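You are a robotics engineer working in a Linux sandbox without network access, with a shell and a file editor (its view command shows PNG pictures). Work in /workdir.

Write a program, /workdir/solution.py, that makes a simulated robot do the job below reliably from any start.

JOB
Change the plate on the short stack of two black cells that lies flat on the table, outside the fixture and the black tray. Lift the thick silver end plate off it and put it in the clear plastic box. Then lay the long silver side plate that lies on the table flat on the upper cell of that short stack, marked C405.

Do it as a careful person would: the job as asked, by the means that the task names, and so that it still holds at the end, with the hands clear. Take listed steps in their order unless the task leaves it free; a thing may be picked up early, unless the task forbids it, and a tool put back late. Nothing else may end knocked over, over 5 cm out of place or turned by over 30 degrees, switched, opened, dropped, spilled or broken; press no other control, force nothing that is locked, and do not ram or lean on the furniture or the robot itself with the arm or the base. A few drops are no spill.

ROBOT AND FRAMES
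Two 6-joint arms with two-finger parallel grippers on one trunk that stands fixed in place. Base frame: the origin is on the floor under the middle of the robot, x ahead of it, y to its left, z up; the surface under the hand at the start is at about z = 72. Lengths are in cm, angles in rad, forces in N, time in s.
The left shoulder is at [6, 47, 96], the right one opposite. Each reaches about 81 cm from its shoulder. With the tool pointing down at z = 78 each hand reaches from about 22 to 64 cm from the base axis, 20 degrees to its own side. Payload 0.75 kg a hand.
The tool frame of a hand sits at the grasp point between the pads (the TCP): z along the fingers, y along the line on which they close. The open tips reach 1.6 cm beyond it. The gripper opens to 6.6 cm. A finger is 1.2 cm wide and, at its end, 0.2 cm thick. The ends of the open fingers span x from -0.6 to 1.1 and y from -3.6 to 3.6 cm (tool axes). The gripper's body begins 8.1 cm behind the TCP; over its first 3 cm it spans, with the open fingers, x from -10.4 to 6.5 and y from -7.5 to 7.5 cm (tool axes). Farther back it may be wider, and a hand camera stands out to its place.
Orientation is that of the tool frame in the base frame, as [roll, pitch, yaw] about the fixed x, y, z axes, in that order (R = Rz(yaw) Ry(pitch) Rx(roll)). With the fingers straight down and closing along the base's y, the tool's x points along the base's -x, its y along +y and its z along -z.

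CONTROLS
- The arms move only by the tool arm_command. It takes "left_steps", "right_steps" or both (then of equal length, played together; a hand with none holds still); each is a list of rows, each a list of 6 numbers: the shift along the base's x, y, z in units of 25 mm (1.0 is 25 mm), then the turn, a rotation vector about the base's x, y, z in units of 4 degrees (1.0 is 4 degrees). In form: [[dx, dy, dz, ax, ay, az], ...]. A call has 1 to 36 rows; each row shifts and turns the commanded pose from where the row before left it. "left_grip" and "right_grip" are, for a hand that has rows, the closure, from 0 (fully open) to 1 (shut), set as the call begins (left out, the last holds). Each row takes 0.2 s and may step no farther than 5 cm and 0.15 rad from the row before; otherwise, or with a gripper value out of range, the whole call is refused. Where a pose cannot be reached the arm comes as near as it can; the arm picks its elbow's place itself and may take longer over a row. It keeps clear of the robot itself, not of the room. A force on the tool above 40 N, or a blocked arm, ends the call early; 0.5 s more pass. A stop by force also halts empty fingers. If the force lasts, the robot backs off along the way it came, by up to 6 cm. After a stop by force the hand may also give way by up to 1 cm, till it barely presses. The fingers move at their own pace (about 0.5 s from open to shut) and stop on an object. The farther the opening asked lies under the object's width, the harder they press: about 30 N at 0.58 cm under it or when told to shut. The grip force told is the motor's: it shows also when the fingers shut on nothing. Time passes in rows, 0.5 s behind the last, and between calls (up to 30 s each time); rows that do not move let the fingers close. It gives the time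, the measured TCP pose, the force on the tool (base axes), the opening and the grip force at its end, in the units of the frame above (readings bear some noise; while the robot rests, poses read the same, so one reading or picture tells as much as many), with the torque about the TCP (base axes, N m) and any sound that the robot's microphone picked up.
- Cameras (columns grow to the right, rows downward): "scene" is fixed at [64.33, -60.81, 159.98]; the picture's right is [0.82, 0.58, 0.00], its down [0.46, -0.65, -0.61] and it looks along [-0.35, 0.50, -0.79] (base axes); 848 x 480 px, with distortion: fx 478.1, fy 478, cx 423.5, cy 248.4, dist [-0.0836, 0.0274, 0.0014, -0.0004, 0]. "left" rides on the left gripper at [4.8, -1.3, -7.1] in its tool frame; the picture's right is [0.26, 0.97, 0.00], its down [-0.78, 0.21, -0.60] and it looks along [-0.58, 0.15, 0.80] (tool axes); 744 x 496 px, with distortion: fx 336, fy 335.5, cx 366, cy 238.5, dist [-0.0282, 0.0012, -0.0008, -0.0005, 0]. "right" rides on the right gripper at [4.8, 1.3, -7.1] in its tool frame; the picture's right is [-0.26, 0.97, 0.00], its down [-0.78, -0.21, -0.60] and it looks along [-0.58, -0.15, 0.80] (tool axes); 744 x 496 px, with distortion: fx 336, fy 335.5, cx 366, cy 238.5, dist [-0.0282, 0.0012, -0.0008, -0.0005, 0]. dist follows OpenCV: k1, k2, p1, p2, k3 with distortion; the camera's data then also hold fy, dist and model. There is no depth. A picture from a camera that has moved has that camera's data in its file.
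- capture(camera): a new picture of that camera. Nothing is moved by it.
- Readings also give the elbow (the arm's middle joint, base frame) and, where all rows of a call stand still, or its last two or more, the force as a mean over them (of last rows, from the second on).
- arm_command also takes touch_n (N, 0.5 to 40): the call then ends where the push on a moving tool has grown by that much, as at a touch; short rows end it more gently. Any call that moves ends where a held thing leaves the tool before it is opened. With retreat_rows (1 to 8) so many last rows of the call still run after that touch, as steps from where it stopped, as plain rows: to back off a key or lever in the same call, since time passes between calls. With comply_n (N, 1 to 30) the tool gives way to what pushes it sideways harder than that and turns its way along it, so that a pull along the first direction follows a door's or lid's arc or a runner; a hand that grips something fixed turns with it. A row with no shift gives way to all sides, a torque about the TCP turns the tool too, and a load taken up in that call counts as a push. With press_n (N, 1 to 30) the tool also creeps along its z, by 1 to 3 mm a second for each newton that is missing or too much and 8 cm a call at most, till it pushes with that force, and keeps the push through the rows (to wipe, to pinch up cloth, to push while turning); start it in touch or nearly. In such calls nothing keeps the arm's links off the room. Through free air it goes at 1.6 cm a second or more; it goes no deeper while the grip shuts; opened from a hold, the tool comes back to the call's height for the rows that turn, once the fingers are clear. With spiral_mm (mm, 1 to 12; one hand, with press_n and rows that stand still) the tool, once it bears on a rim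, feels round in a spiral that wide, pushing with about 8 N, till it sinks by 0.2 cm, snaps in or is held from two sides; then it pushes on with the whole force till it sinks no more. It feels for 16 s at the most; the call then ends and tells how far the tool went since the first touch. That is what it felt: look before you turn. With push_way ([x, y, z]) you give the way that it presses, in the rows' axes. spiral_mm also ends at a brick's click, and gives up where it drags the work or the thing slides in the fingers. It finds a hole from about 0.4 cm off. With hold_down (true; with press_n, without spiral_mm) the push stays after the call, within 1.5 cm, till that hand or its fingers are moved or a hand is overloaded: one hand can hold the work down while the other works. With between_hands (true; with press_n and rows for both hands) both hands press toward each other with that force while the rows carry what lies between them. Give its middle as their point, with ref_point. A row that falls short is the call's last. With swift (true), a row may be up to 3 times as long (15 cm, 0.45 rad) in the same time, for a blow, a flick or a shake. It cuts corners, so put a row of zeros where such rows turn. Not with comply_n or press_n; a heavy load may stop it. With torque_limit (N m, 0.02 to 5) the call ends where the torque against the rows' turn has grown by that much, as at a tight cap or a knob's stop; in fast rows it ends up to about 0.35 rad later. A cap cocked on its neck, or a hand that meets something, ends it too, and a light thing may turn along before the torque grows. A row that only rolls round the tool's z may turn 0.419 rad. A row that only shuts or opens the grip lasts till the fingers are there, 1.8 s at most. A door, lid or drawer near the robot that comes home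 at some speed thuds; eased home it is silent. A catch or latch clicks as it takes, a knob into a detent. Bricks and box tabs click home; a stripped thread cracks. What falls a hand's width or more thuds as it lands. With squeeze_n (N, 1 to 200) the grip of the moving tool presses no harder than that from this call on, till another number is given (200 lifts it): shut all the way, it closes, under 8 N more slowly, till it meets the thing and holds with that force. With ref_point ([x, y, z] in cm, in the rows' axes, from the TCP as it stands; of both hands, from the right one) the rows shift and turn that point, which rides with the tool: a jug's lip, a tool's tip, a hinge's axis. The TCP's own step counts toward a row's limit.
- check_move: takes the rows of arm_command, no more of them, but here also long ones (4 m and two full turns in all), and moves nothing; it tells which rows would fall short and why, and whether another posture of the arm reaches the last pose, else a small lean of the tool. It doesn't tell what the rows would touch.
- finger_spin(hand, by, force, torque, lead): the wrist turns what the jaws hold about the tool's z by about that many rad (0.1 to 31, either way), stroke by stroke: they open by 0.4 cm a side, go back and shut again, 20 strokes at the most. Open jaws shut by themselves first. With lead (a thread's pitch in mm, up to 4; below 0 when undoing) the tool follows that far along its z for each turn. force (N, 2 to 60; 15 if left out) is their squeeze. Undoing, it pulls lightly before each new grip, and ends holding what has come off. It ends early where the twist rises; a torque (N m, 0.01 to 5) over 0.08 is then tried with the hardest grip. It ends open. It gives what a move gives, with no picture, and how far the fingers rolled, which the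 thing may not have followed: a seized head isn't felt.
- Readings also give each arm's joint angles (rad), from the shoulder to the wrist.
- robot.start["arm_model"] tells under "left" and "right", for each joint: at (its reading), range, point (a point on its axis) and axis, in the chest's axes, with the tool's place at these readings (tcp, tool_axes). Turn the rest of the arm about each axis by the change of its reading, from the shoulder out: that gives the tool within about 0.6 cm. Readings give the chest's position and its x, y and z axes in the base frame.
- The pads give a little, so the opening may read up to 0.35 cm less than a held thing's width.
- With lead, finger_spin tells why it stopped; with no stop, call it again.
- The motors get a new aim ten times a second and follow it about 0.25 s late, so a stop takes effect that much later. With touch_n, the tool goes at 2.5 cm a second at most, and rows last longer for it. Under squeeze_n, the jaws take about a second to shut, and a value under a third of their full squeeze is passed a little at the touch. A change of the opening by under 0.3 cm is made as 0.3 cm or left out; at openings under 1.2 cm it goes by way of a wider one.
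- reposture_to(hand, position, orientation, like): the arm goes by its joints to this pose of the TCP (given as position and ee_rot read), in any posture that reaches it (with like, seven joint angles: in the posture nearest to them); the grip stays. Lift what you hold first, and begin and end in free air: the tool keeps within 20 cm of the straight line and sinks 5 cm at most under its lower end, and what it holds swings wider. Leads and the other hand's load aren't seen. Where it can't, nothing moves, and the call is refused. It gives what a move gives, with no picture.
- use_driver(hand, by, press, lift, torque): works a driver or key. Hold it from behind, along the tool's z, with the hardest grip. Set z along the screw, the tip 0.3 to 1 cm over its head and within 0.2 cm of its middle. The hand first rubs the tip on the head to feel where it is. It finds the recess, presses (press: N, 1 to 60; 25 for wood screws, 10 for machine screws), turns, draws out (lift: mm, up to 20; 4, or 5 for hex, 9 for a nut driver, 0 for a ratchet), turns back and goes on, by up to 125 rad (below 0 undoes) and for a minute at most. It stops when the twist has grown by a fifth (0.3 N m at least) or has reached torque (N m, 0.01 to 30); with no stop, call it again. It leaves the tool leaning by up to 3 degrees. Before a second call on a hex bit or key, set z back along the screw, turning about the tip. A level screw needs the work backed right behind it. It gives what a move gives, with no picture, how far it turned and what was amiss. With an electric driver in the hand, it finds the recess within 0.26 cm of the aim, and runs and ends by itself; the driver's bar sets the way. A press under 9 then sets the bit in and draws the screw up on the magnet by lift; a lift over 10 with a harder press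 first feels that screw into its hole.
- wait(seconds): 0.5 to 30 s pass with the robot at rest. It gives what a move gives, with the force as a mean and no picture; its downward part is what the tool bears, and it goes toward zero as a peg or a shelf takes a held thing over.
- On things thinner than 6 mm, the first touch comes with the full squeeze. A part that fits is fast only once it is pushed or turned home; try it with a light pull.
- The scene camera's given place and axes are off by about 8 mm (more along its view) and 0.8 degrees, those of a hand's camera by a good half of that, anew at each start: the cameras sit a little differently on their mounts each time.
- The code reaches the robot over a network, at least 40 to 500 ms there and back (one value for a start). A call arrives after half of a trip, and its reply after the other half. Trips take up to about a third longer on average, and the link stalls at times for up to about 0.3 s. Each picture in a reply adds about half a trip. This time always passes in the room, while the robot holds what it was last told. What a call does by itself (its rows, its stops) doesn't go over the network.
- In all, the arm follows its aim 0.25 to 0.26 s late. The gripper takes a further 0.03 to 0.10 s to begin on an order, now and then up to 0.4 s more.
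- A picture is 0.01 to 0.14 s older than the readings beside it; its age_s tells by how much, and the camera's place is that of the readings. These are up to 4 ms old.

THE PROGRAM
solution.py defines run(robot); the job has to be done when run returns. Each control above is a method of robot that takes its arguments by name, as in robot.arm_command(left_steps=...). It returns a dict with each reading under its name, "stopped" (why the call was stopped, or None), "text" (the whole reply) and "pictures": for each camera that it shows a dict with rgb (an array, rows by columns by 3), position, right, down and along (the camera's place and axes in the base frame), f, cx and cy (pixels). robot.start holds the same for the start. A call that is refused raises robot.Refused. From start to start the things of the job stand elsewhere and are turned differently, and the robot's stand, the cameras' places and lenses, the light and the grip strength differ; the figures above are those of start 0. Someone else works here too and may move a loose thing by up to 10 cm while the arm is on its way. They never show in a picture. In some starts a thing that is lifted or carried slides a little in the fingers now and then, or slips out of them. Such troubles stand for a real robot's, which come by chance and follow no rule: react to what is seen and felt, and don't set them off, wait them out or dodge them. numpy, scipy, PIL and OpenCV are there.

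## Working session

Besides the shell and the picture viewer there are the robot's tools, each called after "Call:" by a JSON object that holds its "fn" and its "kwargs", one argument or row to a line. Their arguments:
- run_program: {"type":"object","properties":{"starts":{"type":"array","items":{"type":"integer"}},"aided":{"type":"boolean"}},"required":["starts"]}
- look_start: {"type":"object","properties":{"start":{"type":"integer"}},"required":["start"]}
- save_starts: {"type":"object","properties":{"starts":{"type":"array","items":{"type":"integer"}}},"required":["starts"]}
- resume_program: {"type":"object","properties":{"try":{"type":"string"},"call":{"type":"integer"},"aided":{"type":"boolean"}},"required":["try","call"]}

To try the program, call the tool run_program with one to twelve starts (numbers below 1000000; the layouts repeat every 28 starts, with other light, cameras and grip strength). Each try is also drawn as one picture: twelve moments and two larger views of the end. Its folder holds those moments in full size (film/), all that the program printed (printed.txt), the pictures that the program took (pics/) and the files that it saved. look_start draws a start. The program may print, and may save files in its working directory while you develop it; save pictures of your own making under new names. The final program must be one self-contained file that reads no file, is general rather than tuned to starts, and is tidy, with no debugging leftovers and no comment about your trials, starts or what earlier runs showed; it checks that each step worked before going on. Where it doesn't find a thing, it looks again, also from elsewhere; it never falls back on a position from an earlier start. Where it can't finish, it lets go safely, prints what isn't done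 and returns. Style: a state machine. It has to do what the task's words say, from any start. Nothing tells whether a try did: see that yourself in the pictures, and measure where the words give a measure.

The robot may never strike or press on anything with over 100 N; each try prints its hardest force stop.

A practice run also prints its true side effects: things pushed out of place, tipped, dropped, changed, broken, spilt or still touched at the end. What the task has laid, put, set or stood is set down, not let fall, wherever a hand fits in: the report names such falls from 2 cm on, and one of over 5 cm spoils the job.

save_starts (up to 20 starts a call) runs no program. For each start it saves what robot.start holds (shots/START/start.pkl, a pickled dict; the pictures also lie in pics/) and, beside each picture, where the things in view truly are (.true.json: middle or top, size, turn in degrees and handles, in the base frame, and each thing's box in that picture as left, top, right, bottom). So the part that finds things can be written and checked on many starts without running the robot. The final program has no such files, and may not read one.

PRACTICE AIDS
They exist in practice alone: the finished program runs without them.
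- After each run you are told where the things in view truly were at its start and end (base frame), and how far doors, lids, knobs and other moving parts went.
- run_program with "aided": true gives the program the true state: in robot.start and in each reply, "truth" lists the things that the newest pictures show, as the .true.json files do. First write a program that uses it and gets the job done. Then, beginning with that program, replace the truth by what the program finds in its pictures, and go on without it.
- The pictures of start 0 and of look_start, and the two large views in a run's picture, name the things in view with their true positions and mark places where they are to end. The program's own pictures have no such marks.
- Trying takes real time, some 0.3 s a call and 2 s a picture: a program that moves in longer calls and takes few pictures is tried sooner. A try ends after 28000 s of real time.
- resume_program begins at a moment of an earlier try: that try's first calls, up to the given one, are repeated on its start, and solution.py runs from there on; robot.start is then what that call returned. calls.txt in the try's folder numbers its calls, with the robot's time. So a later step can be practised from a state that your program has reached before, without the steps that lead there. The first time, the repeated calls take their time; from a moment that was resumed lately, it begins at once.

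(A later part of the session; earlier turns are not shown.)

Call:
{"fn": "run_program", "kwargs": {
  "starts": [152,153,154,155,156,157,158,159,160,161,162,163],
  "aided": true
}}

```text
start 152: the program ran to its end; ended at 259 s after 107 calls; force stops 0; side effects: none; picture: runs/054_start152/film.png
truly, at the start (base frame, cm): end plate middle [54.8, -3.0, 82.0], turned -90.0 degrees; reject box middle [34.9, -30.7, 80.1], turned -180.0 degrees; side plate middle [57.8, 30.0, 72.8], turned -159.0 degrees; battery cell middle [53.0, -2.8, 78.7], turned 0.0 degrees; battery cell middle [53.0, -2.8, 74.2], turned 0.0 degrees
truly, at the end (base frame, cm): end plate middle [34.8, -30.3, 73.4], turned -178.0 degrees; reject box middle [34.9, -30.7, 80.1], turned -180.0 degrees; side plate middle [52.9, -2.6, 81.8], turned 177.0 degrees; battery cell middle [53.0, -2.8, 78.7], turned 0.0 degrees
truly, parts that move: tall yellow clamp slides from 0 (shut) to 20 (open) mm: 0 at the start, 0 to 0 on the way, 0 at the end; short yellow clamp slides from 0 (shut) to 20 (open) mm: 0 at the start, 0 to 0 on the way, 0 at the end; near black pusher slides from 0 (shut) to 20 (open) mm: 0 at the start, 0 to 0 on the way, 0 at the end; red stop button slides from 0 (shut) to 8 (open) mm: 0 at the start, 0 to 0 on the way, 0 at the end; rear clamp switch turns from 0 (shut) to 90 (open) degrees: 0 at the start, 0 to 0 on the way, 0 at the end; front clamp switch turns from 0 (shut) to 90 (open) degrees: 0 at the start, 0 to 0 on the way, 0 at the end; side clamp switch turns from 0 (shut) to 90 (open) degrees: 0 at the start, 0 to 0 on the way, 0 at the end; blue reset button slides from 0 (shut) to 4 (open) mm: -0 at the start, -0 to -0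 on the way, -0 at the end
Setback: the side plate isn't under the hand.
calls 107 pics 22 t 258.4 cpu 66 legs 3

start 153: the program ran to its end; ended at 326 s after 131 calls; force stops 0; side effects: none; picture: runs/054_start153/film.png
truly, at the start (base frame, cm): end plate middle [59.8, -8.0, 82.0], turned -90.0 degrees; reject box middle [43.0, -30.0, 80.1], turned 0.0 degrees; side plate middle [57.7, 19.5, 72.8], turned 91.0 degrees; battery cell middle [58.0, -7.8, 78.7], turned 0.0 degrees
truly, at the end (base frame, cm): end plate middle [50.8, -29.7, 73.4], turned 179.0 degrees; reject box middle [51.6, -29.7, 80.1], turned 0.0 degrees; side plate middle [58.0, -7.9, 81.8], turned 5.0 degrees; battery cell middle [58.0, -7.8, 78.7], turned 0.0 degrees
truly, parts that move: tall yellow clamp slides from 0 (shut) to 20 (open) mm: 0 at the start, 0 to 0 on the way, 0 at the end; short yellow clamp slides from 0 (shut) to 20 (open) mm: 0 at the start, 0 to 0 on the way, 0 at the end; near black pusher slides from 0 (shut) to 20 (open) mm: 0 at the start, 0 to 0 on the way, 0 at the end; red stop button slides from 0 (shut) to 8 (open) mm: 0 at the start, 0 to 0 on the way, 0 at the end; rear clamp switch turns from 0 (shut) to 90 (open) degrees: 0 at the start, 0 to 0 on the way, 0 at the end; front clamp switch turns from 0 (shut) to 90 (open) degrees: 0 at the start, 0 to 0 on the way, 0 at the end; side clamp switch turns from 0 (shut) to 90 (open) degrees: 0 at the start, 0 to 0 on the way, 0 at the end; blue reset button slides from 0 (shut) to 4 (open) mm: -0 at the start, -0 to -0 on the way, -0 at the end

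calls 131 pics 24 t 325.6 cpu 73 legs 4

start 154: the program ran to its end; ended at 222 s after 107 calls; force stops 0; side effects: none; picture: runs/054_start154/film.png
truly, at the start (base frame, cm): end plate middle [49.8, -3.0, 82.0], turned -90.0 degrees; reject box middle [34.0, -30.2, 80.1], turned 1.0 degrees; side plate middle [33.4, 19.2, 72.8], turned 50.0 degrees; battery cell middle [48.0, -2.8, 78.7], turned 0.0 degrees; battery cell middle [48.0, -2.8, 74.2], turned 0.0 degrees
truly, at the end (base frame, cm): end plate middle [35.5, -28.4, 73.4], turned -174.0 degrees; reject box middle [34.0, -30.2, 80.1], turned 1.0 degrees; side plate middle [47.2, -3.4, 81.8], turned 177.0 degrees; battery cell middle [48.0, -2.8, 78.7], turned 0.0 degrees
truly, parts that move: tall yellow clamp slides from 0 (shut) to 20 (open) mm: 0 at the start, 0 to 0 on the way, 0 at the end; short yellow clamp slides from 0 (shut) to 20 (open) mm: 0 at the start, 0 to 0 on the way, 0 at the end; near black pusher slides from 0 (shut) to 20 (open) mm: 0 at the start, 0 to 0 on the way, 0 at the end; far black pusher slides from 0 (shut) to 12 (open) mm: 0 at the start, 0 to 0 on the way, 0 at the end; red stop button slides from 0 (shut) to 8 (open) mm: 0 at the start, 0 to 0 on the way, 0 at the end; rear clamp switch turns from 0 (shut) to 90 (open) degrees: 0 at the start, 0 to 0 on the way, 0 at the end; front clamp switch turns from 0 (shut) to 90 (open) degrees: 0 at the start, 0 to 0 on the way, 0 at the end; side clamp switch turns from 0 (shut) to 90 (open) degrees: 0 at the start, 0 to 0 on the way, 0 at the end
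   STOP 22 stopped in row 13 (right hand): the held thing left the tool; the commanded pose is now th
Setback: the part slipped out of the fingers.
calls 107 pics 19 t 221.7 cpu 64 legs 3

start 155: the program ran to its end; ended at 290 s after 117 calls; force stops 0; side effects: none; picture: runs/054_start155/film.png
truly, at the start (base frame, cm): end plate middle [54.8, -3.0, 82.0], turned -90.0 degrees; reject box middle [38.0, -25.0, 80.1], turned 0.0 degrees; side plate middle [42.7, 20.7, 72.8], turned -73.0 degrees; battery cell middle [53.0, -2.8, 78.7], turned 0.0 degrees; battery cell middle [53.0, -2.8, 74.2], turned 0.0 degrees
truly, at the end (base frame, cm): end plate middle [37.2, -24.0, 73.4], turned -178.0 degrees; reject box middle [38.0, -25.0, 80.1], turned 0.0 degrees; side plate middle [52.8, -3.4, 81.8], turned -4.0 degrees; battery cell middle [53.0, -2.8, 78.7], turned 0.0 degrees
truly, parts that move: red stop button slides from 0 (shut) to 8 (open) mm: 0 at the start, 0 to 0 on the way, 0 at the end; front clamp switch turns from 0 (shut) to 90 (open) degrees: 0 at the start, 0 to 0 on the way, 0 at the end; side clamp switch turns from 0 (shut) to 90 (open) degrees: 0 at the start, 0 to 0 on the way, 0 at the end; blue reset button slides from 0 (shut) to 4 (open) mm: -0 at the start, -0 to -0 on the way, -0 at the end; console power switch turns from 0 (shut) to 90 (open) degrees: 90 at the start, 90 to 90 on the way, 90 at the end; rear clamp switch turns from 0 (shut) to 90 (open) degrees: 0 at the start, 0 to 0 on the way, 0 at the end; tall yellow clamp slides from 0 (shut) to 20 (open) mm: 0 at the start, 0 to 0 on the way, 0 at the end; short yellow clamp slides from 0 (shut) to 20 (open) mm: 0 at the start, 0 to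 0 on the way, 0 at the end
Setback: the side plate isn't under the hand.
calls 117 pics 24 t 289.5 cpu 71 legs 3

start 156: the program ran to its end; ended at 335 s after 157 calls; force stops 1, the hardest at 40 N; side effects: none; picture: runs/054_start156/film.png
truly, at the start (base frame, cm): end plate middle [59.8, -3.0, 82.0], turned -90.0 degrees; reject box middle [43.0, -25.0, 80.1], turned 0.0 degrees; side plate middle [42.5, 28.3, 72.8], turned 91.0 degrees; battery cell middle [58.0, -2.8, 78.7], turned 0.0 degrees
truly, at the end (base frame, cm): end plate middle [45.6, -25.7, 73.4], turned -2.0 degrees; reject box middle [43.0, -25.1, 80.1], turned 0.0 degrees; side plate middle [57.9, -2.8, 81.8], turned -10.0 degrees; battery cell middle [58.0, -2.8, 78.7], turned 0.0 degrees
truly, parts that move: red stop button slides from 0 (shut) to 8 (open) mm: 0 at the start, 0 to 0 on the way, 0 at the end; rear clamp switch turns from 0 (shut) to 90 (open) degrees: 0 at the start, 0 to 0 on the way, 0 at the end; front clamp switch turns from 0 (shut) to 90 (open) degrees: 0 at the start, 0 to 0 on the way, 0 at the end; side clamp switch turns from 0 (shut) to 90 (open) degrees: 0 at the start, 0 to 0 on the way, 0 at the end; console power switch turns from 0 (shut) to 90 (open) degrees: 90 at the start, 90 to 90 on the way, 90 at the end; tall yellow clamp slides from 0 (shut) to 20 (open) mm: 0 at the start, 0 to 0 on the way, 0 at the end; short yellow clamp slides from 0 (shut) to 20 (open) mm: 0 at the start, 0 to 0 on the way, 0 at the end; near black pusher slides from 0 (shut) to 20 (open) mm: 0 at the start, 0 to 0 on the way, 0 at the end
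   STOP 49 stopped in row 12 (left hand): the force on the tool passed its limit at 40 N (the reading
Setback: the end plate isn't under the hand.
calls 157 pics 30 t 334.5 cpu 78 legs 4

start 157: the program ran to its end; ended at 412 s after 170 calls; force stops 0; side effects: none; picture: runs/054_start157/film.png
truly, at the start (base frame, cm): end plate middle [54.8, -3.0, 82.0], turned -90.0 degrees; reject box middle [40.1, -29.0, 80.1], turned 4.0 degrees; side plate middle [57.9, 21.2, 72.8], turned 87.0 degrees; battery cell middle [53.0, -2.8, 78.7], turned 0.0 degrees; battery cell middle [53.0, -2.8, 74.2], turned 0.0 degrees
truly, at the end (base frame, cm): end plate middle [40.6, -28.9, 73.4], turned -178.0 degrees; reject box middle [40.1, -29.0, 80.1], turned 4.0 degrees; side plate middle [53.1, -3.1, 81.8], turned -3.0 degrees; battery cell middle [53.0, -2.8, 78.7], turned 0.0 degrees
truly, parts that move: red stop button slides from 0 (shut) to 8 (open) mm: 0 at the start, 0 to 0 on the way, 0 at the end; rear clamp switch turns from 0 (shut) to 90 (open) degrees: 0 at the start, 0 to 0 on the way, 0 at the end; front clamp switch turns from 0 (shut) to 90 (open) degrees: 0 at the start, 0 to 0 on the way, 0 at the end; side clamp switch turns from 0 (shut) to 90 (open) degrees: 0 at the start, 0 to 0 on the way, 0 at the end; tall yellow clamp slides from 0 (shut) to 20 (open) mm: 0 at the start, 0 to 0 on the way, 0 at the end; short yellow clamp slides from 0 (shut) to 20 (open) mm: 0 at the start, 0 to 0 on the way, 0 at the end; near black pusher slides from 0 (shut) to 20 (open) mm: 0 at the start, 0 to 0 on the way, 0 at the end; blue reset button slides from 0 (shut) to 4 (open) mm: -0 at the start, -0 to -0 on the way,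 -0 at the end
   STOP 50 stopped in row 15 (right hand): the held thing left the tool; the commanded pose is now th
Setback: the part slipped out of the fingers.
Setback: the side plate isn't under the hand.
   STOP 127 stopped in row 11 (left hand): the held thing left the tool; the commanded pose is now the
Setback: the part slipped out of the fingers.
calls 170 pics 36 t 412.0 cpu 119 legs 5

start 158: the program ran to its end; ended at 681 s after 231 calls; force stops 0; side effects: end plate was dropped, not set down; end plate was let fall 12 cm into its place; picture: runs/054_start158/film.png
truly, at the start (base frame, cm): end plate middle [54.8, -3.0, 82.0], turned -90.0 degrees; reject box middle [38.0, -25.0, 80.1], turned 0.0 degrees; side plate middle [38.5, 20.2, 72.8], turned -111.0 degrees; battery cell middle [53.0, -2.8, 78.7], turned 0.0 degrees; battery cell middle [53.0, -2.8, 74.2], turned 0.0 degrees
truly, at the end (base frame, cm): end plate middle [35.3, 9.1, 74.1], turned -106.0 degrees; reject box middle [38.0, -25.0, 80.1], turned 0.0 degrees; side plate middle [38.0, 20.4, 72.8], turned -112.0 degrees; battery cell middle [53.0, -2.8, 78.7], turned 0.0 degrees
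truly, parts that move: tall yellow clamp slides from 0 (shut) to 20 (open) mm: 0 at the start, 0 to 0 on the way, 0 at the end; short yellow clamp slides from 0 (shut) to 20 (open) mm: 0 at the start, 0 to 0 on the way, 0 at the end; near black pusher slides from 0 (shut) to 20 (open) mm: 0 at the start, 0 to 0 on the way, 0 at the end; red stop button slides from 0 (shut) to 8 (open) mm: 0 at the start, 0 to 0 on the way, 0 at the end; rear clamp switch turns from 0 (shut) to 90 (open) degrees: 0 at the start, 0 to 0 on the way, 0 at the end; front clamp switch turns from 0 (shut) to 90 (open) degrees: 0 at the start, 0 to 0 on the way, 0 at the end
ay to move the end plate.
Setback: there is no safe way to move the end plate.
Setback: there is no safe way to move the end plate.
Setback: there is no safe way to move the end plate.
Setback: there is no safe way to move the end plate.
Setback: there is no safe way to move the end plate.
Setback: there is no safe way to move the end plate.
Setback: there is no safe way to move the end plate.
Setback: there is no safe way to move the end plate.
Setback: there is no safe way to move the end plate.
Setback: there is no safe way to move the end plate.
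Setback: there is no safe way to move the end plate.
Not done: the end plate isn't in the box.
Not done: the side plate isn't laid on the stack.
calls 231 pics 62 t 680.7 cpu 352 legs 2

start 159: the program ran to its end; ended at 393 s after 189 calls; force stops 0; side effects: none; picture: runs/054_start159/film.png
truly, at the start (base frame, cm): end plate middle [59.8, 2.0, 82.0], turned -90.0 degrees; reject box middle [43.0, -20.0, 80.1], turned 0.0 degrees; side plate middle [60.7, 26.6, 72.8], turned 179.0 degrees; battery cell middle [58.0, 2.2, 78.7], turned 0.0 degrees
truly, at the end (base frame, cm): end plate middle [47.7, -24.4, 73.4], turned 0.0 degrees; reject box middle [48.5, -24.3, 80.1], turned 0.0 degrees; side plate middle [57.5, 2.5, 81.8], turned 175.0 degrees; battery cell middle [58.0, 2.2, 78.7], turned 0.0 degrees
truly, parts that move: red stop button slides from 0 (shut) to 8 (open) mm: 0 at the start, 0 to 0 on the way, 0 at the end; tall yellow clamp slides from 0 (shut) to 20 (open) mm: 0 at the start, 0 to 0 on the way, 0 at the end; short yellow clamp slides from 0 (shut) to 20 (open) mm: 0 at the start, 0 to 0 on the way, 0 at the end; near black pusher slides from 0 (shut) to 20 (open) mm: 0 at the start, 0 to 0 on the way, 0 at the end; rear clamp switch turns from 0 (shut) to 90 (open) degrees: 0 at the start, 0 to 0 on the way, 0 at the end; front clamp switch turns from 0 (shut) to 90 (open) degrees: 0 at the start, 0 to 0 on the way, 0 at the end; side clamp switch turns from 0 (shut) to 90 (open) degrees: 0 at the start, 0 to 0 on the way, 0 at the end; blue reset button slides from 0 (shut) to 4 (open) mm: -0 at the start, -0 to -0 on the way, -0 at the end
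   STOP 44 stopped in row 9 (left hand): the held thing left the tool; the commanded pose is now the 
Setback: the part slipped out of the fingers.
   STOP 105 stopped in row 7 (right hand): the held thing left the tool; the commanded pose is now the
Setback: the part slipped out of the fingers.
calls 189 pics 36 t 392.6 cpu 98 legs 6

start 160: the program ran to its end; ended at 304 s after 141 calls; force stops 0; side effects: none; picture: runs/054_start160/film.png
truly, at the start (base frame, cm): end plate middle [54.8, -3.0, 82.0], turned -90.0 degrees; reject box middle [43.5, -25.9, 80.1], turned -1.0 degrees; side plate middle [46.6, 32.0, 72.8], turned -27.0 degrees; battery cell middle [53.0, -2.8, 78.7], turned 0.0 degrees; battery cell middle [53.0, -2.8, 74.2], turned 0.0 degrees
truly, at the end (base frame, cm): end plate middle [43.3, -26.2, 73.4], turned 179.0 degrees; reject box middle [43.5, -25.9, 80.1], turned -1.0 degrees; side plate middle [53.0, -3.3, 81.8], turned -3.0 degrees; battery cell middle [53.0, -2.8, 78.7], turned 0.0 degrees
truly, parts that move: tall yellow clamp slides from 0 (shut) to 20 (open) mm: 0 at the start, 0 to 0 on the way, 0 at the end; short yellow clamp slides from 0 (shut) to 20 (open) mm: 0 at the start, 0 to 0 on the way, 0 at the end; near black pusher slides from 0 (shut) to 20 (open) mm: 0 at the start, 0 to 0 on the way, 0 at the end; red stop button slides from 0 (shut) to 8 (open) mm: 0 at the start, 0 to 0 on the way, 0 at the end; rear clamp switch turns from 0 (shut) to 90 (open) degrees: 0 at the start, 0 to 0 on the way, 0 at the end; front clamp switch turns from 0 (shut) to 90 (open) degrees: 0 at the start, 0 to 0 on the way, 0 at the end; side clamp switch turns from 0 (shut) to 90 (open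) degrees: 0 at the start, 0 to 0 on the way, 0 at the end; blue reset button slides from 0 (shut) to 4 (open) mm: -0 at the start, -0 to -0 on the way, -0 at the end
Setback: the side plate isn't under the hand.
calls 141 pics 28 t 303.8 cpu 80 legs 4

start 161: the program ran to its end; ended at 297 s after 121 calls; force stops 0; side effects: none; picture: runs/054_start161/film.png
truly, at the start (base frame, cm): end plate middle [54.7, -8.0, 82.0], turned -90.0 degrees; reject box middle [38.0, -30.0, 80.1], turned 0.0 degrees; side plate middle [34.8, 23.2, 72.8], turned 7.0 degrees; battery cell middle [53.0, -7.8, 78.7], turned 0.0 degrees; battery cell middle [53.0, -7.8, 74.2], turned 0.0 degrees
truly, at the end (base frame, cm): end plate middle [46.1, -33.6, 73.4], turned 180.0 degrees; reject box middle [46.6, -34.1, 80.1], turned 0.0 degrees; side plate middle [52.8, -8.3, 81.8], turned 166.0 degrees; battery cell middle [53.0, -7.8, 78.7], turned 0.0 degrees
truly, parts that move: red stop button slides from 0 (shut) to 8 (open) mm: 0 at the start, 0 to 0 on the way, 0 at the end; rear clamp switch turns from 0 (shut) to 90 (open) degrees: 0 at the start, 0 to 0 on the way, 0 at the end; front clamp switch turns from 0 (shut) to 90 (open) degrees: 0 at the start, 0 to 0 on the way, 0 at the end; side clamp switch turns from 0 (shut) to 90 (open) degrees: 0 at the start, 0 to 0 on the way, 0 at the end; blue reset button slides from 0 (shut) to 4 (open) mm: -0 at the start, -0 to -0 on the way, -0 at the end; console power switch turns from 0 (shut) to 90 (open) degrees: 90 at the start, 90 to 90 on the way, 90 at the end; tall yellow clamp slides from 0 (shut) to 20 (open) mm: 0 at the start, 0 to 0 on the way, 0 at the end; short yellow clamp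 slides from 0 (shut) to 20 (open) mm: 0 at the start, 0 to 0 on the way, 0 at the end

calls 121 pics 21 t 296.5 cpu 64 legs 3

start 162: the program ran to its end; ended at 391 s after 144 calls; force stops 0; side effects: none; picture: runs/054_start162/film.png
truly, at the start (base frame, cm): end plate middle [59.8, -8.0, 82.0], turned -90.0 degrees; reject box middle [42.4, -33.6, 80.1], turned -4.0 degrees; side plate middle [65.7, 16.3, 72.8], turned -1.0 degrees; battery cell middle [58.0, -7.8, 78.7], turned 0.0 degrees
truly, at the end (base frame, cm): end plate middle [42.3, -33.5, 73.4], turned 176.0 degrees; reject box middle [42.4, -33.6, 80.1], turned -4.0 degrees; side plate middle [57.7, -7.8, 81.8], turned -1.0 degrees; battery cell middle [58.0, -7.8, 78.7], turned 0.0 degrees
truly, parts that move: rear clamp switch turns from 0 (shut) to 90 (open) degrees: 0 at the start, 0 to 0 on the way, 0 at the end; red stop button slides from 0 (shut) to 8 (open) mm: 0 at the start, 0 to 0 on the way, 0 at the end; front clamp switch turns from 0 (shut) to 90 (open) degrees: 0 at the start, 0 to 0 on the way, 0 at the end; side clamp switch turns from 0 (shut) to 90 (open) degrees: 0 at the start, 0 to 0 on the way, 0 at the end; blue reset button slides from 0 (shut) to 4 (open) mm: -0 at the start, -0 to -0 on the way, -0 at the end; tall yellow clamp slides from 0 (shut) to 20 (open) mm: 0 at the start, 0 to 0 on the way, 0 at the end; short yellow clamp slides from 0 (shut) to 20 (open) mm: 0 at the start, 0 to 0 on the way, 0 at the end; near black pusher slides from 0 (shut) to 20 (open) mm: 0 at the start, 0 to 0 on the way, 0 at the end
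Setback: the side plate isn't under the hand.
calls 144 pics 29 t 389.8 cpu 86 legs 4

start 163: the program ran to its end; ended at 308 s after 135 calls; force stops 0; side effects: none; picture: runs/054_start163/film.png
truly, at the start (base frame, cm): end plate middle [54.8, -8.0, 82.0], turned -90.0 degrees; reject box middle [34.9, -35.0, 80.1], turned 177.0 degrees; side plate middle [35.9, 17.1, 72.8], turned -174.0 degrees; battery cell middle [53.0, -7.8, 78.7], turned 0.0 degrees; battery cell middle [53.0, -7.8, 74.2], turned 0.0 degrees
truly, at the end (base frame, cm): end plate middle [36.1, -35.1, 73.4], turned 178.0 degrees; reject box middle [34.9, -35.0, 80.1], turned 177.0 degrees; side plate middle [53.1, -8.1, 81.8], turned -2.0 degrees; battery cell middle [53.0, -7.8, 78.7], turned 0.0 degrees
truly, parts that move: red stop button slides from 0 (shut) to 8 (open) mm: 0 at the start, 0 to 0 on the way, 0 at the end; console power switch turns from 0 (shut) to 90 (open) degrees: 90 at the start, 90 to 90 on the way, 90 at the end; rear clamp switch turns from 0 (shut) to 90 (open) degrees: 0 at the start, 0 to 0 on the way, 0 at the end; front clamp switch turns from 0 (shut) to 90 (open) degrees: 0 at the start, 0 to 0 on the way, 0 at the end; side clamp switch turns from 0 (shut) to 90 (open) degrees: 0 at the start, 0 to 0 on the way, 0 at the end; blue reset button slides from 0 (shut) to 4 (open) mm: -0 at the start, -0 to -0 on the way, -0 at the end; tall yellow clamp slides from 0 (shut) to 20 (open) mm: 0 at the start, 0 to 0 on the way, 0 at the end; short yellow clamp slides from 0 (shut) to 20 (open) mm: 0 at the start, 0 to 0 on the way, 0 at the end
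Setback: the fingers missed the side plate.
calls 135 pics 25 t 307.3 cpu 86 legs 4
```

```bash
cd /workdir; ls; ls runs | tail -15; cat runs/054_start158/diag.txt | head -120
```

```text
build.sh
crop.py
dev
mont.py
pics
runs
shots
solution.py
src
src_v1
src_v10
src_v11
src_v12
src_v2
src_v3
src_v4
src_v5
src_v6
src_v7
src_v8
src_v9
start0
tab.py
tmp_a.png
view
053_start149
053_start150
053_start151
054_start152
054_start153
054_start154
054_start155
054_start156
054_start157
054_start158
054_start159
054_start160
054_start161
054_start162
054_start163
[survey] call 0 t 0
    #1 end plate q0.49 s1.00 err [ 0.9  0.1 -0.7] 2
    #1 stack q0.54 s0.59 err [ 0.8 -0.1 -0.7] 2
    #1 box q0.41 s0.96 err [ 1.4 -0.3 -0.8] 2
    #1 side plate q0.60 s1.00 err [0.1 0.4 0.4] 2
[choose] call 5 t 10
    plan left c5.1 draw grip [8.3 2.2] pick [52.9  6.2 81.5] [ 2. 35.  0.] place [50.9  8.5 81.5] [-18.  35.   0.] reach [54.4 48.7]
[approach] call 5 t 10
    #2 box q0.35 s0.40 err [ 1.5  0.  -0.4] 1
    #2 end plate q0.49 s1.00 err [ 1.4 -0.8 -1.5] 3
    mount q0.80 [ 0.   -0.48  0.16]
    #3 end plate q0.53 s0.75 err [-0.5 -0.6 -0.1] -2
    shift [0.7 0.6 0.1] twist [-2.  -0.2 -4.1] 
[hover] call 9 t 18
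    mount q0.77 [-0.07 -0.51  0.14]
    #4 end plate q0.57 s0.40 err [0.9 0.4 0. ] 3
    shift [0.5 1.2 0. ] twist [-1.5 -0.  -3.7] 
[grasp] call 12 t 31
    lowered: off [ 0.2 -0.3  0.1] [ 0.4  0.5 -0.7]
    shut 1.57
    #5 box q0.42 s0.40 err [1.3 0.9 0.4] 2
    #5 end plate NONE q0.30
[draw] call 21 t 42
[survey] call 25 t 52
    #6 end plate q0.53 s1.00 err [ 0.9 -0.2 -0.8] 1
    #6 stack NONE q0.63
    #6 box q0.41 s0.95 err [ 1.4 -0.2 -0.8] 2
    #6 side plate q0.60 s1.00 err [0.1 0.5 0.5] 2
[choose] call 28 t 58
    plan right c1.7 carry grip [0.5 0. ] pick [50.6  0.1 81.5] [69. 30.  0.] place [ 39.7 -24.2  72.9] [ 2. 30.  0.] reach [56.  32.9]
[approach] call 28 t 58
    #7 box q0.40 s0.77 err [ 1.4 -0.3 -0.8] 1
    #7 end plate q0.53 s1.00 err [ 0.9 -0.2 -0.8] 2
    mount q0.77 [ 0.15  0.18 -0.59]
    #8 end plate q0.56 s0.85 err [-0.1 -0.7 -0.4] 1
    shift [0.6 1.5 0.4] twist [ 1.6 -2.1 -0.8] 
[hover] call 32 t 66
    mount q0.78 [ 0.09  0.21 -0.56]
    #9 end plate q0.62 s0.53 err [ 0.6  0.9 -0. ] 1
    shift [0.5 1.5 0.5] twist [ 0.8 -2.1 -0.5] 
[grasp] call 35 t 81
    lowered: off [-0.   0.3  0.1] [-0.5  0.6  0.2]
    shut 0.57
    #10 box q0.40 s0.64 err [ 1.3 -0.7 -1.1] 1
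    #10 end plate q0.47 s0.61 err [0.6 0.8 0.2] 1
    route ['[ 39.6 -24.3  75.5] [ 1. 30.  0.]'] 3 from [42.9  1.3 83.1] [50. 30.  0.] R 50.3
[lift] call 43 t 92
[carry] call 45 t 100
   STOP 46 stopped in row 7 (right hand): the held thing left the tool; the commanded pose is now the
Setback: the part slipped out of the fingers.
[recover] call 46 t 103
[survey] call 49 t 109
    #11 end plate NONE q0.42
    #11 end plate NONE q0.26
    mount q0.81 [ 0.04 -0.52  0.12]
    #12 end plate NONE q0.63
    mount q0.81 [ 0.13  0.19 -0.65]
    #13 end plate NONE q0.32
    mount q0.79 [ 0.06 -0.5   0.07]
    #14 end plate NONE q0.65
    mount q0.82 [ 0.16  0.15 -0.59]
    #15 end plate NONE q0.32
    mount q0.81 [ 0.03 -0.5   0.09]
    #16 end plate NONE q0.64
    mount q0.76 [ 0.06 -0.49  0.13]
    #17 end plate NONE q0.47
    mount q0.78 [ 0.03 -0.49  0.11]
    #18 end plate NONE q0.32
    mount q0.79 [ 0.15  0.16 -0.58]
    #19 end plate NONE q0.31
    mount q0.82 [ 0.16  0.13 -0.62]
    #20 end plate NONE q0.31
    mount q0.80 [ 0.14  0.16 -0.62]
    #21 end plate NONE q0.30
    mount q0.77 [ 0.14  0.12 -0.57]
    #22 end plate NONE q0.47
    mount q0.79 [ 0.02 -0.5   0.06]
    #23 end plate NONE q0.33
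    mount q0.72 [ 0.19  0.15 -0.59]
    #24 end plate NONE q0.32
    mount q0.72 [ 0.04 -0.5   0.15]
    #25 end plate NONE q0.43
Setback: the end plate isn't to be seen.
[recover] call 110 t 298
[survey] call 110 t 298
    #26 end plate NONE q0.42
    #26 end plate NONE q0.25
    mount q0.78 [ 0.07 -0.52  0.06]
    #27 end plate NONE q0.63
    mount q0.82 [ 0.17  0.14 -0.66]
    #28 end plate NONE q0.33
    mount q0.81 [ 0.12  0.17 -0.61]
    #29 end plate NONE q0.34
    mount q0.76 [ 0.02 -0.51  0.17]
    #30 end plate NONE q0.31
    mount q0.79 [ 0.02 -0.5   0.18]
    #31 end plate NONE q0.64
    mount q0.81 [ 0.03 -0.51  0.17]
    #32 end plate NONE q0.32
    mount q0.79 [ 0.01 -0.46  0.13]
    #33 end plate NONE q0.64
    mount q0.80 [ 0.15  0.16 -0.66]
    #34 end plate NONE q0.32
    mount q0.78 [ 0.13  0.16 -0.59]
    #35 end plate NONE q0.29
    mount q0.81 [ 0.13  0.09 -0.61]
    #36 end plate NONE q0.32
    mount q0.71 [ 0.15  0.13 -0.6 ]
    #37 end plate NONE q0.36
    mount q0.81 [ 0.04 -0.5   0.16]
    #38 end plate q0.50 s0.50 err [-0.4  2.4  4.5] 10 LEAN 24 true tilt 9
    #38 stack q0.59 s1.00 err [ 0.6  0.5 -0.3] 2
    #38 box q0.41 s0.96 err [ 1.4 -0.3 -0.8] 1
    #38 side plate q0.48 s0.68 err [0.1 0.4 0.2] 1
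[choose] call 157 t 452
Setback: there is no safe way to move the end plate.
[recover] call 157 t 452
[survey] call 157 t 452
    mount q0.78 [ 0.02 -0.51  0.14]
    #40 end plate q0.44 s0.52 err [-1.1  3.9  5. ] 17 LEAN 30 true tilt 9
```

```bash
cd /workdir; wc -l src/*; cat src/a_head.py src/b_shapes.py
```

```text
   73 src/a_head.py
  135 src/b_shapes.py
  268 src/c_vision.py
  222 src/d_arm.py
  302 src/e_plan.py
  543 src/f_job.py
 1543 total
"""Change the plate on the short stack of cells.

The end plate is pinched by a rib and set down in the clear box; the side plate is then pinched by a
flange and laid on the upper cell. Parts are found by fitting their edges to the pictures, and each
move is planned against what was seen. Lengths are in cm, angles in rad, all in the base frame.

A hand's pose is [x, y, z, heading, lean, roll]: the place of the fingertips, the way they point seen
from above, how far they lean that way from straight down, and their sideways tilt.
"""
import contextlib
import copy
import functools
import itertools
import math
from collections import Counter, namedtuple

import cv2
import numpy as np
from scipy.spatial.transform import Rotation

DEG = math.pi / 180
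TABLE = 72.0
UP = np.array([0, 0, 1.0])


class Setback(Exception):
    """A step didn't work; the job goes on from a fresh look."""


class NoWay(Setback):
    """No clear way was found for a hand; it hasn't moved."""


# ---------------------------------------------------------------- geometry

def rot(vector):
    return cv2.Rodrigues(np.array(vector, float))[0]


def rz(angle):
    return rot([0, 0, angle])


def wrap(angle, period=2 * math.pi):
    return (angle + period / 2) % period - period / 2


def unit(angle):
    """Level unit vectors at these angles from the base's x."""
    return np.stack([np.cos(angle), np.sin(angle), np.zeros_like(angle)], -1)


def turned(points, angle):
    """Points turned about the vertical."""
    x, y, z, c, s = np.broadcast_arrays(points[..., 0], points[..., 1], points[..., 2], np.cos(angle), np.sin(angle))
    return np.stack([c * x - s * y, s * x + c * y, z], -1)


def dot(a, b):
    return np.einsum("...i,...i", a, b)


def length(vectors):
    return np.sqrt(dot(vectors, vectors))


def grid(*axes):
    return np.array(list(itertools.product(*axes)), float)


def raised(pose, height, up=UP):
    return pose + np.r_[height * up, 0, 0, 0]

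# ---------------------------------------------------------------- shapes

def line(a, b, step):
    """Samples (point, tangent) of a straight edge."""
    a, span = np.array(a, float), np.subtract(b, a)
    n = max(1, round(length(span) / step))
    return [np.r_[a + span * (i + 0.5) / n, span / length(span)] for i in range(n)]


def arc(centre, radius, first, last, n):
    angles = first + (last - first) * (np.arange(n) + 0.5) / n
    return list(np.c_[centre + radius * unit(angles), unit(angles + math.pi / 2)])


def rectangle(xs, ys, z, step):
    return ([e for y in ys for e in line([xs[0], y, z], [xs[1], y, z], step)]
            + [e for x in xs for e in line([x, ys[0], z], [x, ys[1], z], step)])


def cuboid(xs, ys, zs, step):
    """The twelve edges of a block or a pocket; the upper ones count most."""
    return (rectangle(xs, ys, zs[1], step) + rectangle(xs, ys, zs[0], 1.6 * step)
            + [e for x, y in grid(xs, ys) for e in line([x, y, zs[0]], [x, y, zs[1]], 1.6 * step)])


def rounded(x, y, z, radius, step):
    edges = [e for s in (1, -1) for e in line([radius - x, s * y, z], [x - radius, s * y, z], step)
             + line([s * x, radius - y, z], [s * x, y - radius, z], step)]
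    for k, (sx, sy) in enumerate([(1, 1), (-1, 1), (-1, -1), (1, -1)]):
        edges += arc([sx * (x - radius), sy * (y - radius), z], radius, k * math.pi / 2, (k + 1) * math.pi / 2, 5)
    return edges


def both(half):
    return -half, half


class Shape:
    """A part's size, edges and solid blocks; the origin is the middle of its underside, x its long axis."""

    def __init__(self, name, size, edges, blocks):
        self.name, self.size = name, np.array(size)
        self.points, self.tangents = np.split(np.array(edges), 2, axis=1)
        self.blocks = np.reshape(blocks, (-1, 3, 2)) + [0.02, -0.02]
        self.corners = grid(both(0.5), both(0.5), (0, 1)) * size

    def seen_from(self, eye):
        """The edges (points, tangents) that the part itself doesn't hide from an eye."""
        rays = (eye - self.points)[:, None, :, None] + 1e-9
        crossings = np.sort((self.blocks - self.points[:, None, :, None]) / rays, -1)
        hidden = (crossings[..., 1].min(-1) > np.maximum(crossings[..., 0].max(-1), 0)).any(1)
        return self.points[~hidden], self.tangents[~hidden]


def end_plate(width=5.85, inner=5.28, rib=0.3, cross=(2.41, 2.8), bar=7.5, end=9.05, floor=0.52):
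    """A thick plate with six pockets between a rim, a middle rib and two cross ribs."""
    edges = cuboid(both(end), both(width), (0, 2), 0.8)
    for xs in ((-bar, -cross[1]), both(cross[0]), (cross[1], bar)):
        edges += [e for ys in ((-inner, -rib), (rib, inner)) for e in cuboid(xs, ys, (floor, 2), 1.2)]
    blocks = [(both(end), both(width), (0, floor))]
    blocks += [(both(end), ys, (0, 2)) for ys in ((-width, -inner), both(rib), (inner, width))]
    blocks += [(xs, both(width), (0, 2)) for xs in ((-end, -bar), (-cross[1], -cross[0]), cross, (bar, end))]
    return Shape("end plate", (18.2, 11.8, 2.0), edges, blocks)


def side_plate(end=14.5, inner=5.24, width=5.4, sheet=0.15, top=1.6, far=12.6, near=4.55, row=3.0, hole=0.47):
    """A sheet with eight holes and two upturned flanges."""
    edges = [e for y, z in grid(both(1), (sheet, top)) for e in line([-end, y * inner, z], [end, y * inner, z], 1.3)]
    edges += [e for y, z in grid(both(1), (0, top)) for e in line([-end, y * width, z], [end, y * width, z], 1.3)]
    edges += [e for x in both(end) for e in line([x, -inner, sheet], [x, inner, sheet], 0.5)]
    for x, y in grid(both(far) + both(near), both(row)):
        edges += arc([x, y, sheet], hole, 0, 2 * math.pi, 10)
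    blocks = [(both(end), both(width), (0, sheet))]
    blocks += [(both(end), ys, (0, top)) for ys in ((-width, -inner), (inner, width))]
    return Shape("side plate", (29.0, 10.8, 1.6), edges, blocks)


def open_fingers():
    """The outlines of the open fingers and of their cut-outs, in the tool frame."""
    heel, notch = (-0.07, 3.34, 1.59), (0.27, 3.56, -0.14)
    lines = [((0.92, 3.58, 1.62), (1.72, 5.54, -2.6), 0.15), ((1.0, 3.34, 1.6), heel, 0.06),
             (heel, (-1.86, 3.85, -3.2), 0.15), (notch, (-0.85, 3.87, -3.2), 0.25), (notch, (0.56, 3.82, -2.0), 0.25)]
    edges = np.array([e for a, b, step in lines for e in line(a, b, step)])
    return Shape("fingers", (0, 0, 0), np.r_[edges, edges * np.tile([1, -1, 1], 2)], [])


END_PLATE, SIDE_PLATE, OPEN_FINGERS = end_plate(), side_plate(), open_fingers()
STACK = Shape("stack", (18.2, 11.8, 9.0), cuboid(both(9.1), both(5.9), (0, 9), 0.55)
              + rectangle(both(9.1), both(5.9), 4.5, 2.0), [both(9.1), both(5.9), (0, 9)])
BOX = Shape("box", (32.1, 24.1, 16.2), rounded(15.97, 11.97, 15.7, 5.0, 1.0) + rounded(14.78, 10.78, 16.1, 3.9, 1.0)
            + rounded(13.2, 9.2, 0.5, 3.4, 1.2), [])


class Thing:
    """A shape at a pose in the base frame."""

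    def __init__(self, shape, position, R):
        self.shape, self.position, self.R = shape, np.array(position, float), R

    @property
    def yaw(self):
        return math.atan2(self.R[1, 0], self.R[0, 0])

    @property
    def normal(self):
        return self.R[:, 2]

    @property
    def leaning(self):
        return self.normal[2] < math.cos(12 * DEG)

    @property
    def spot(self):
        return np.r_[self.position, self.yaw]

    @property
    def middle(self):
        return self.world([0, 0, self.shape.size[2] / 2])

    @property
    def foot(self):
        """The height of its lowest corner."""
        return self.world(self.shape.corners)[:, 2].min()

    def facing(self, eye):
        """How squarely its top faces an eye: 1 from straight above, 0 edge on."""
        return self.normal @ (eye - self.position) / length(eye - self.position)

    def world(self, local):
        return np.asarray(local) @ self.R.T + self.position

    def local(self, world):
        return (np.asarray(world) - self.position) @ self.R
```

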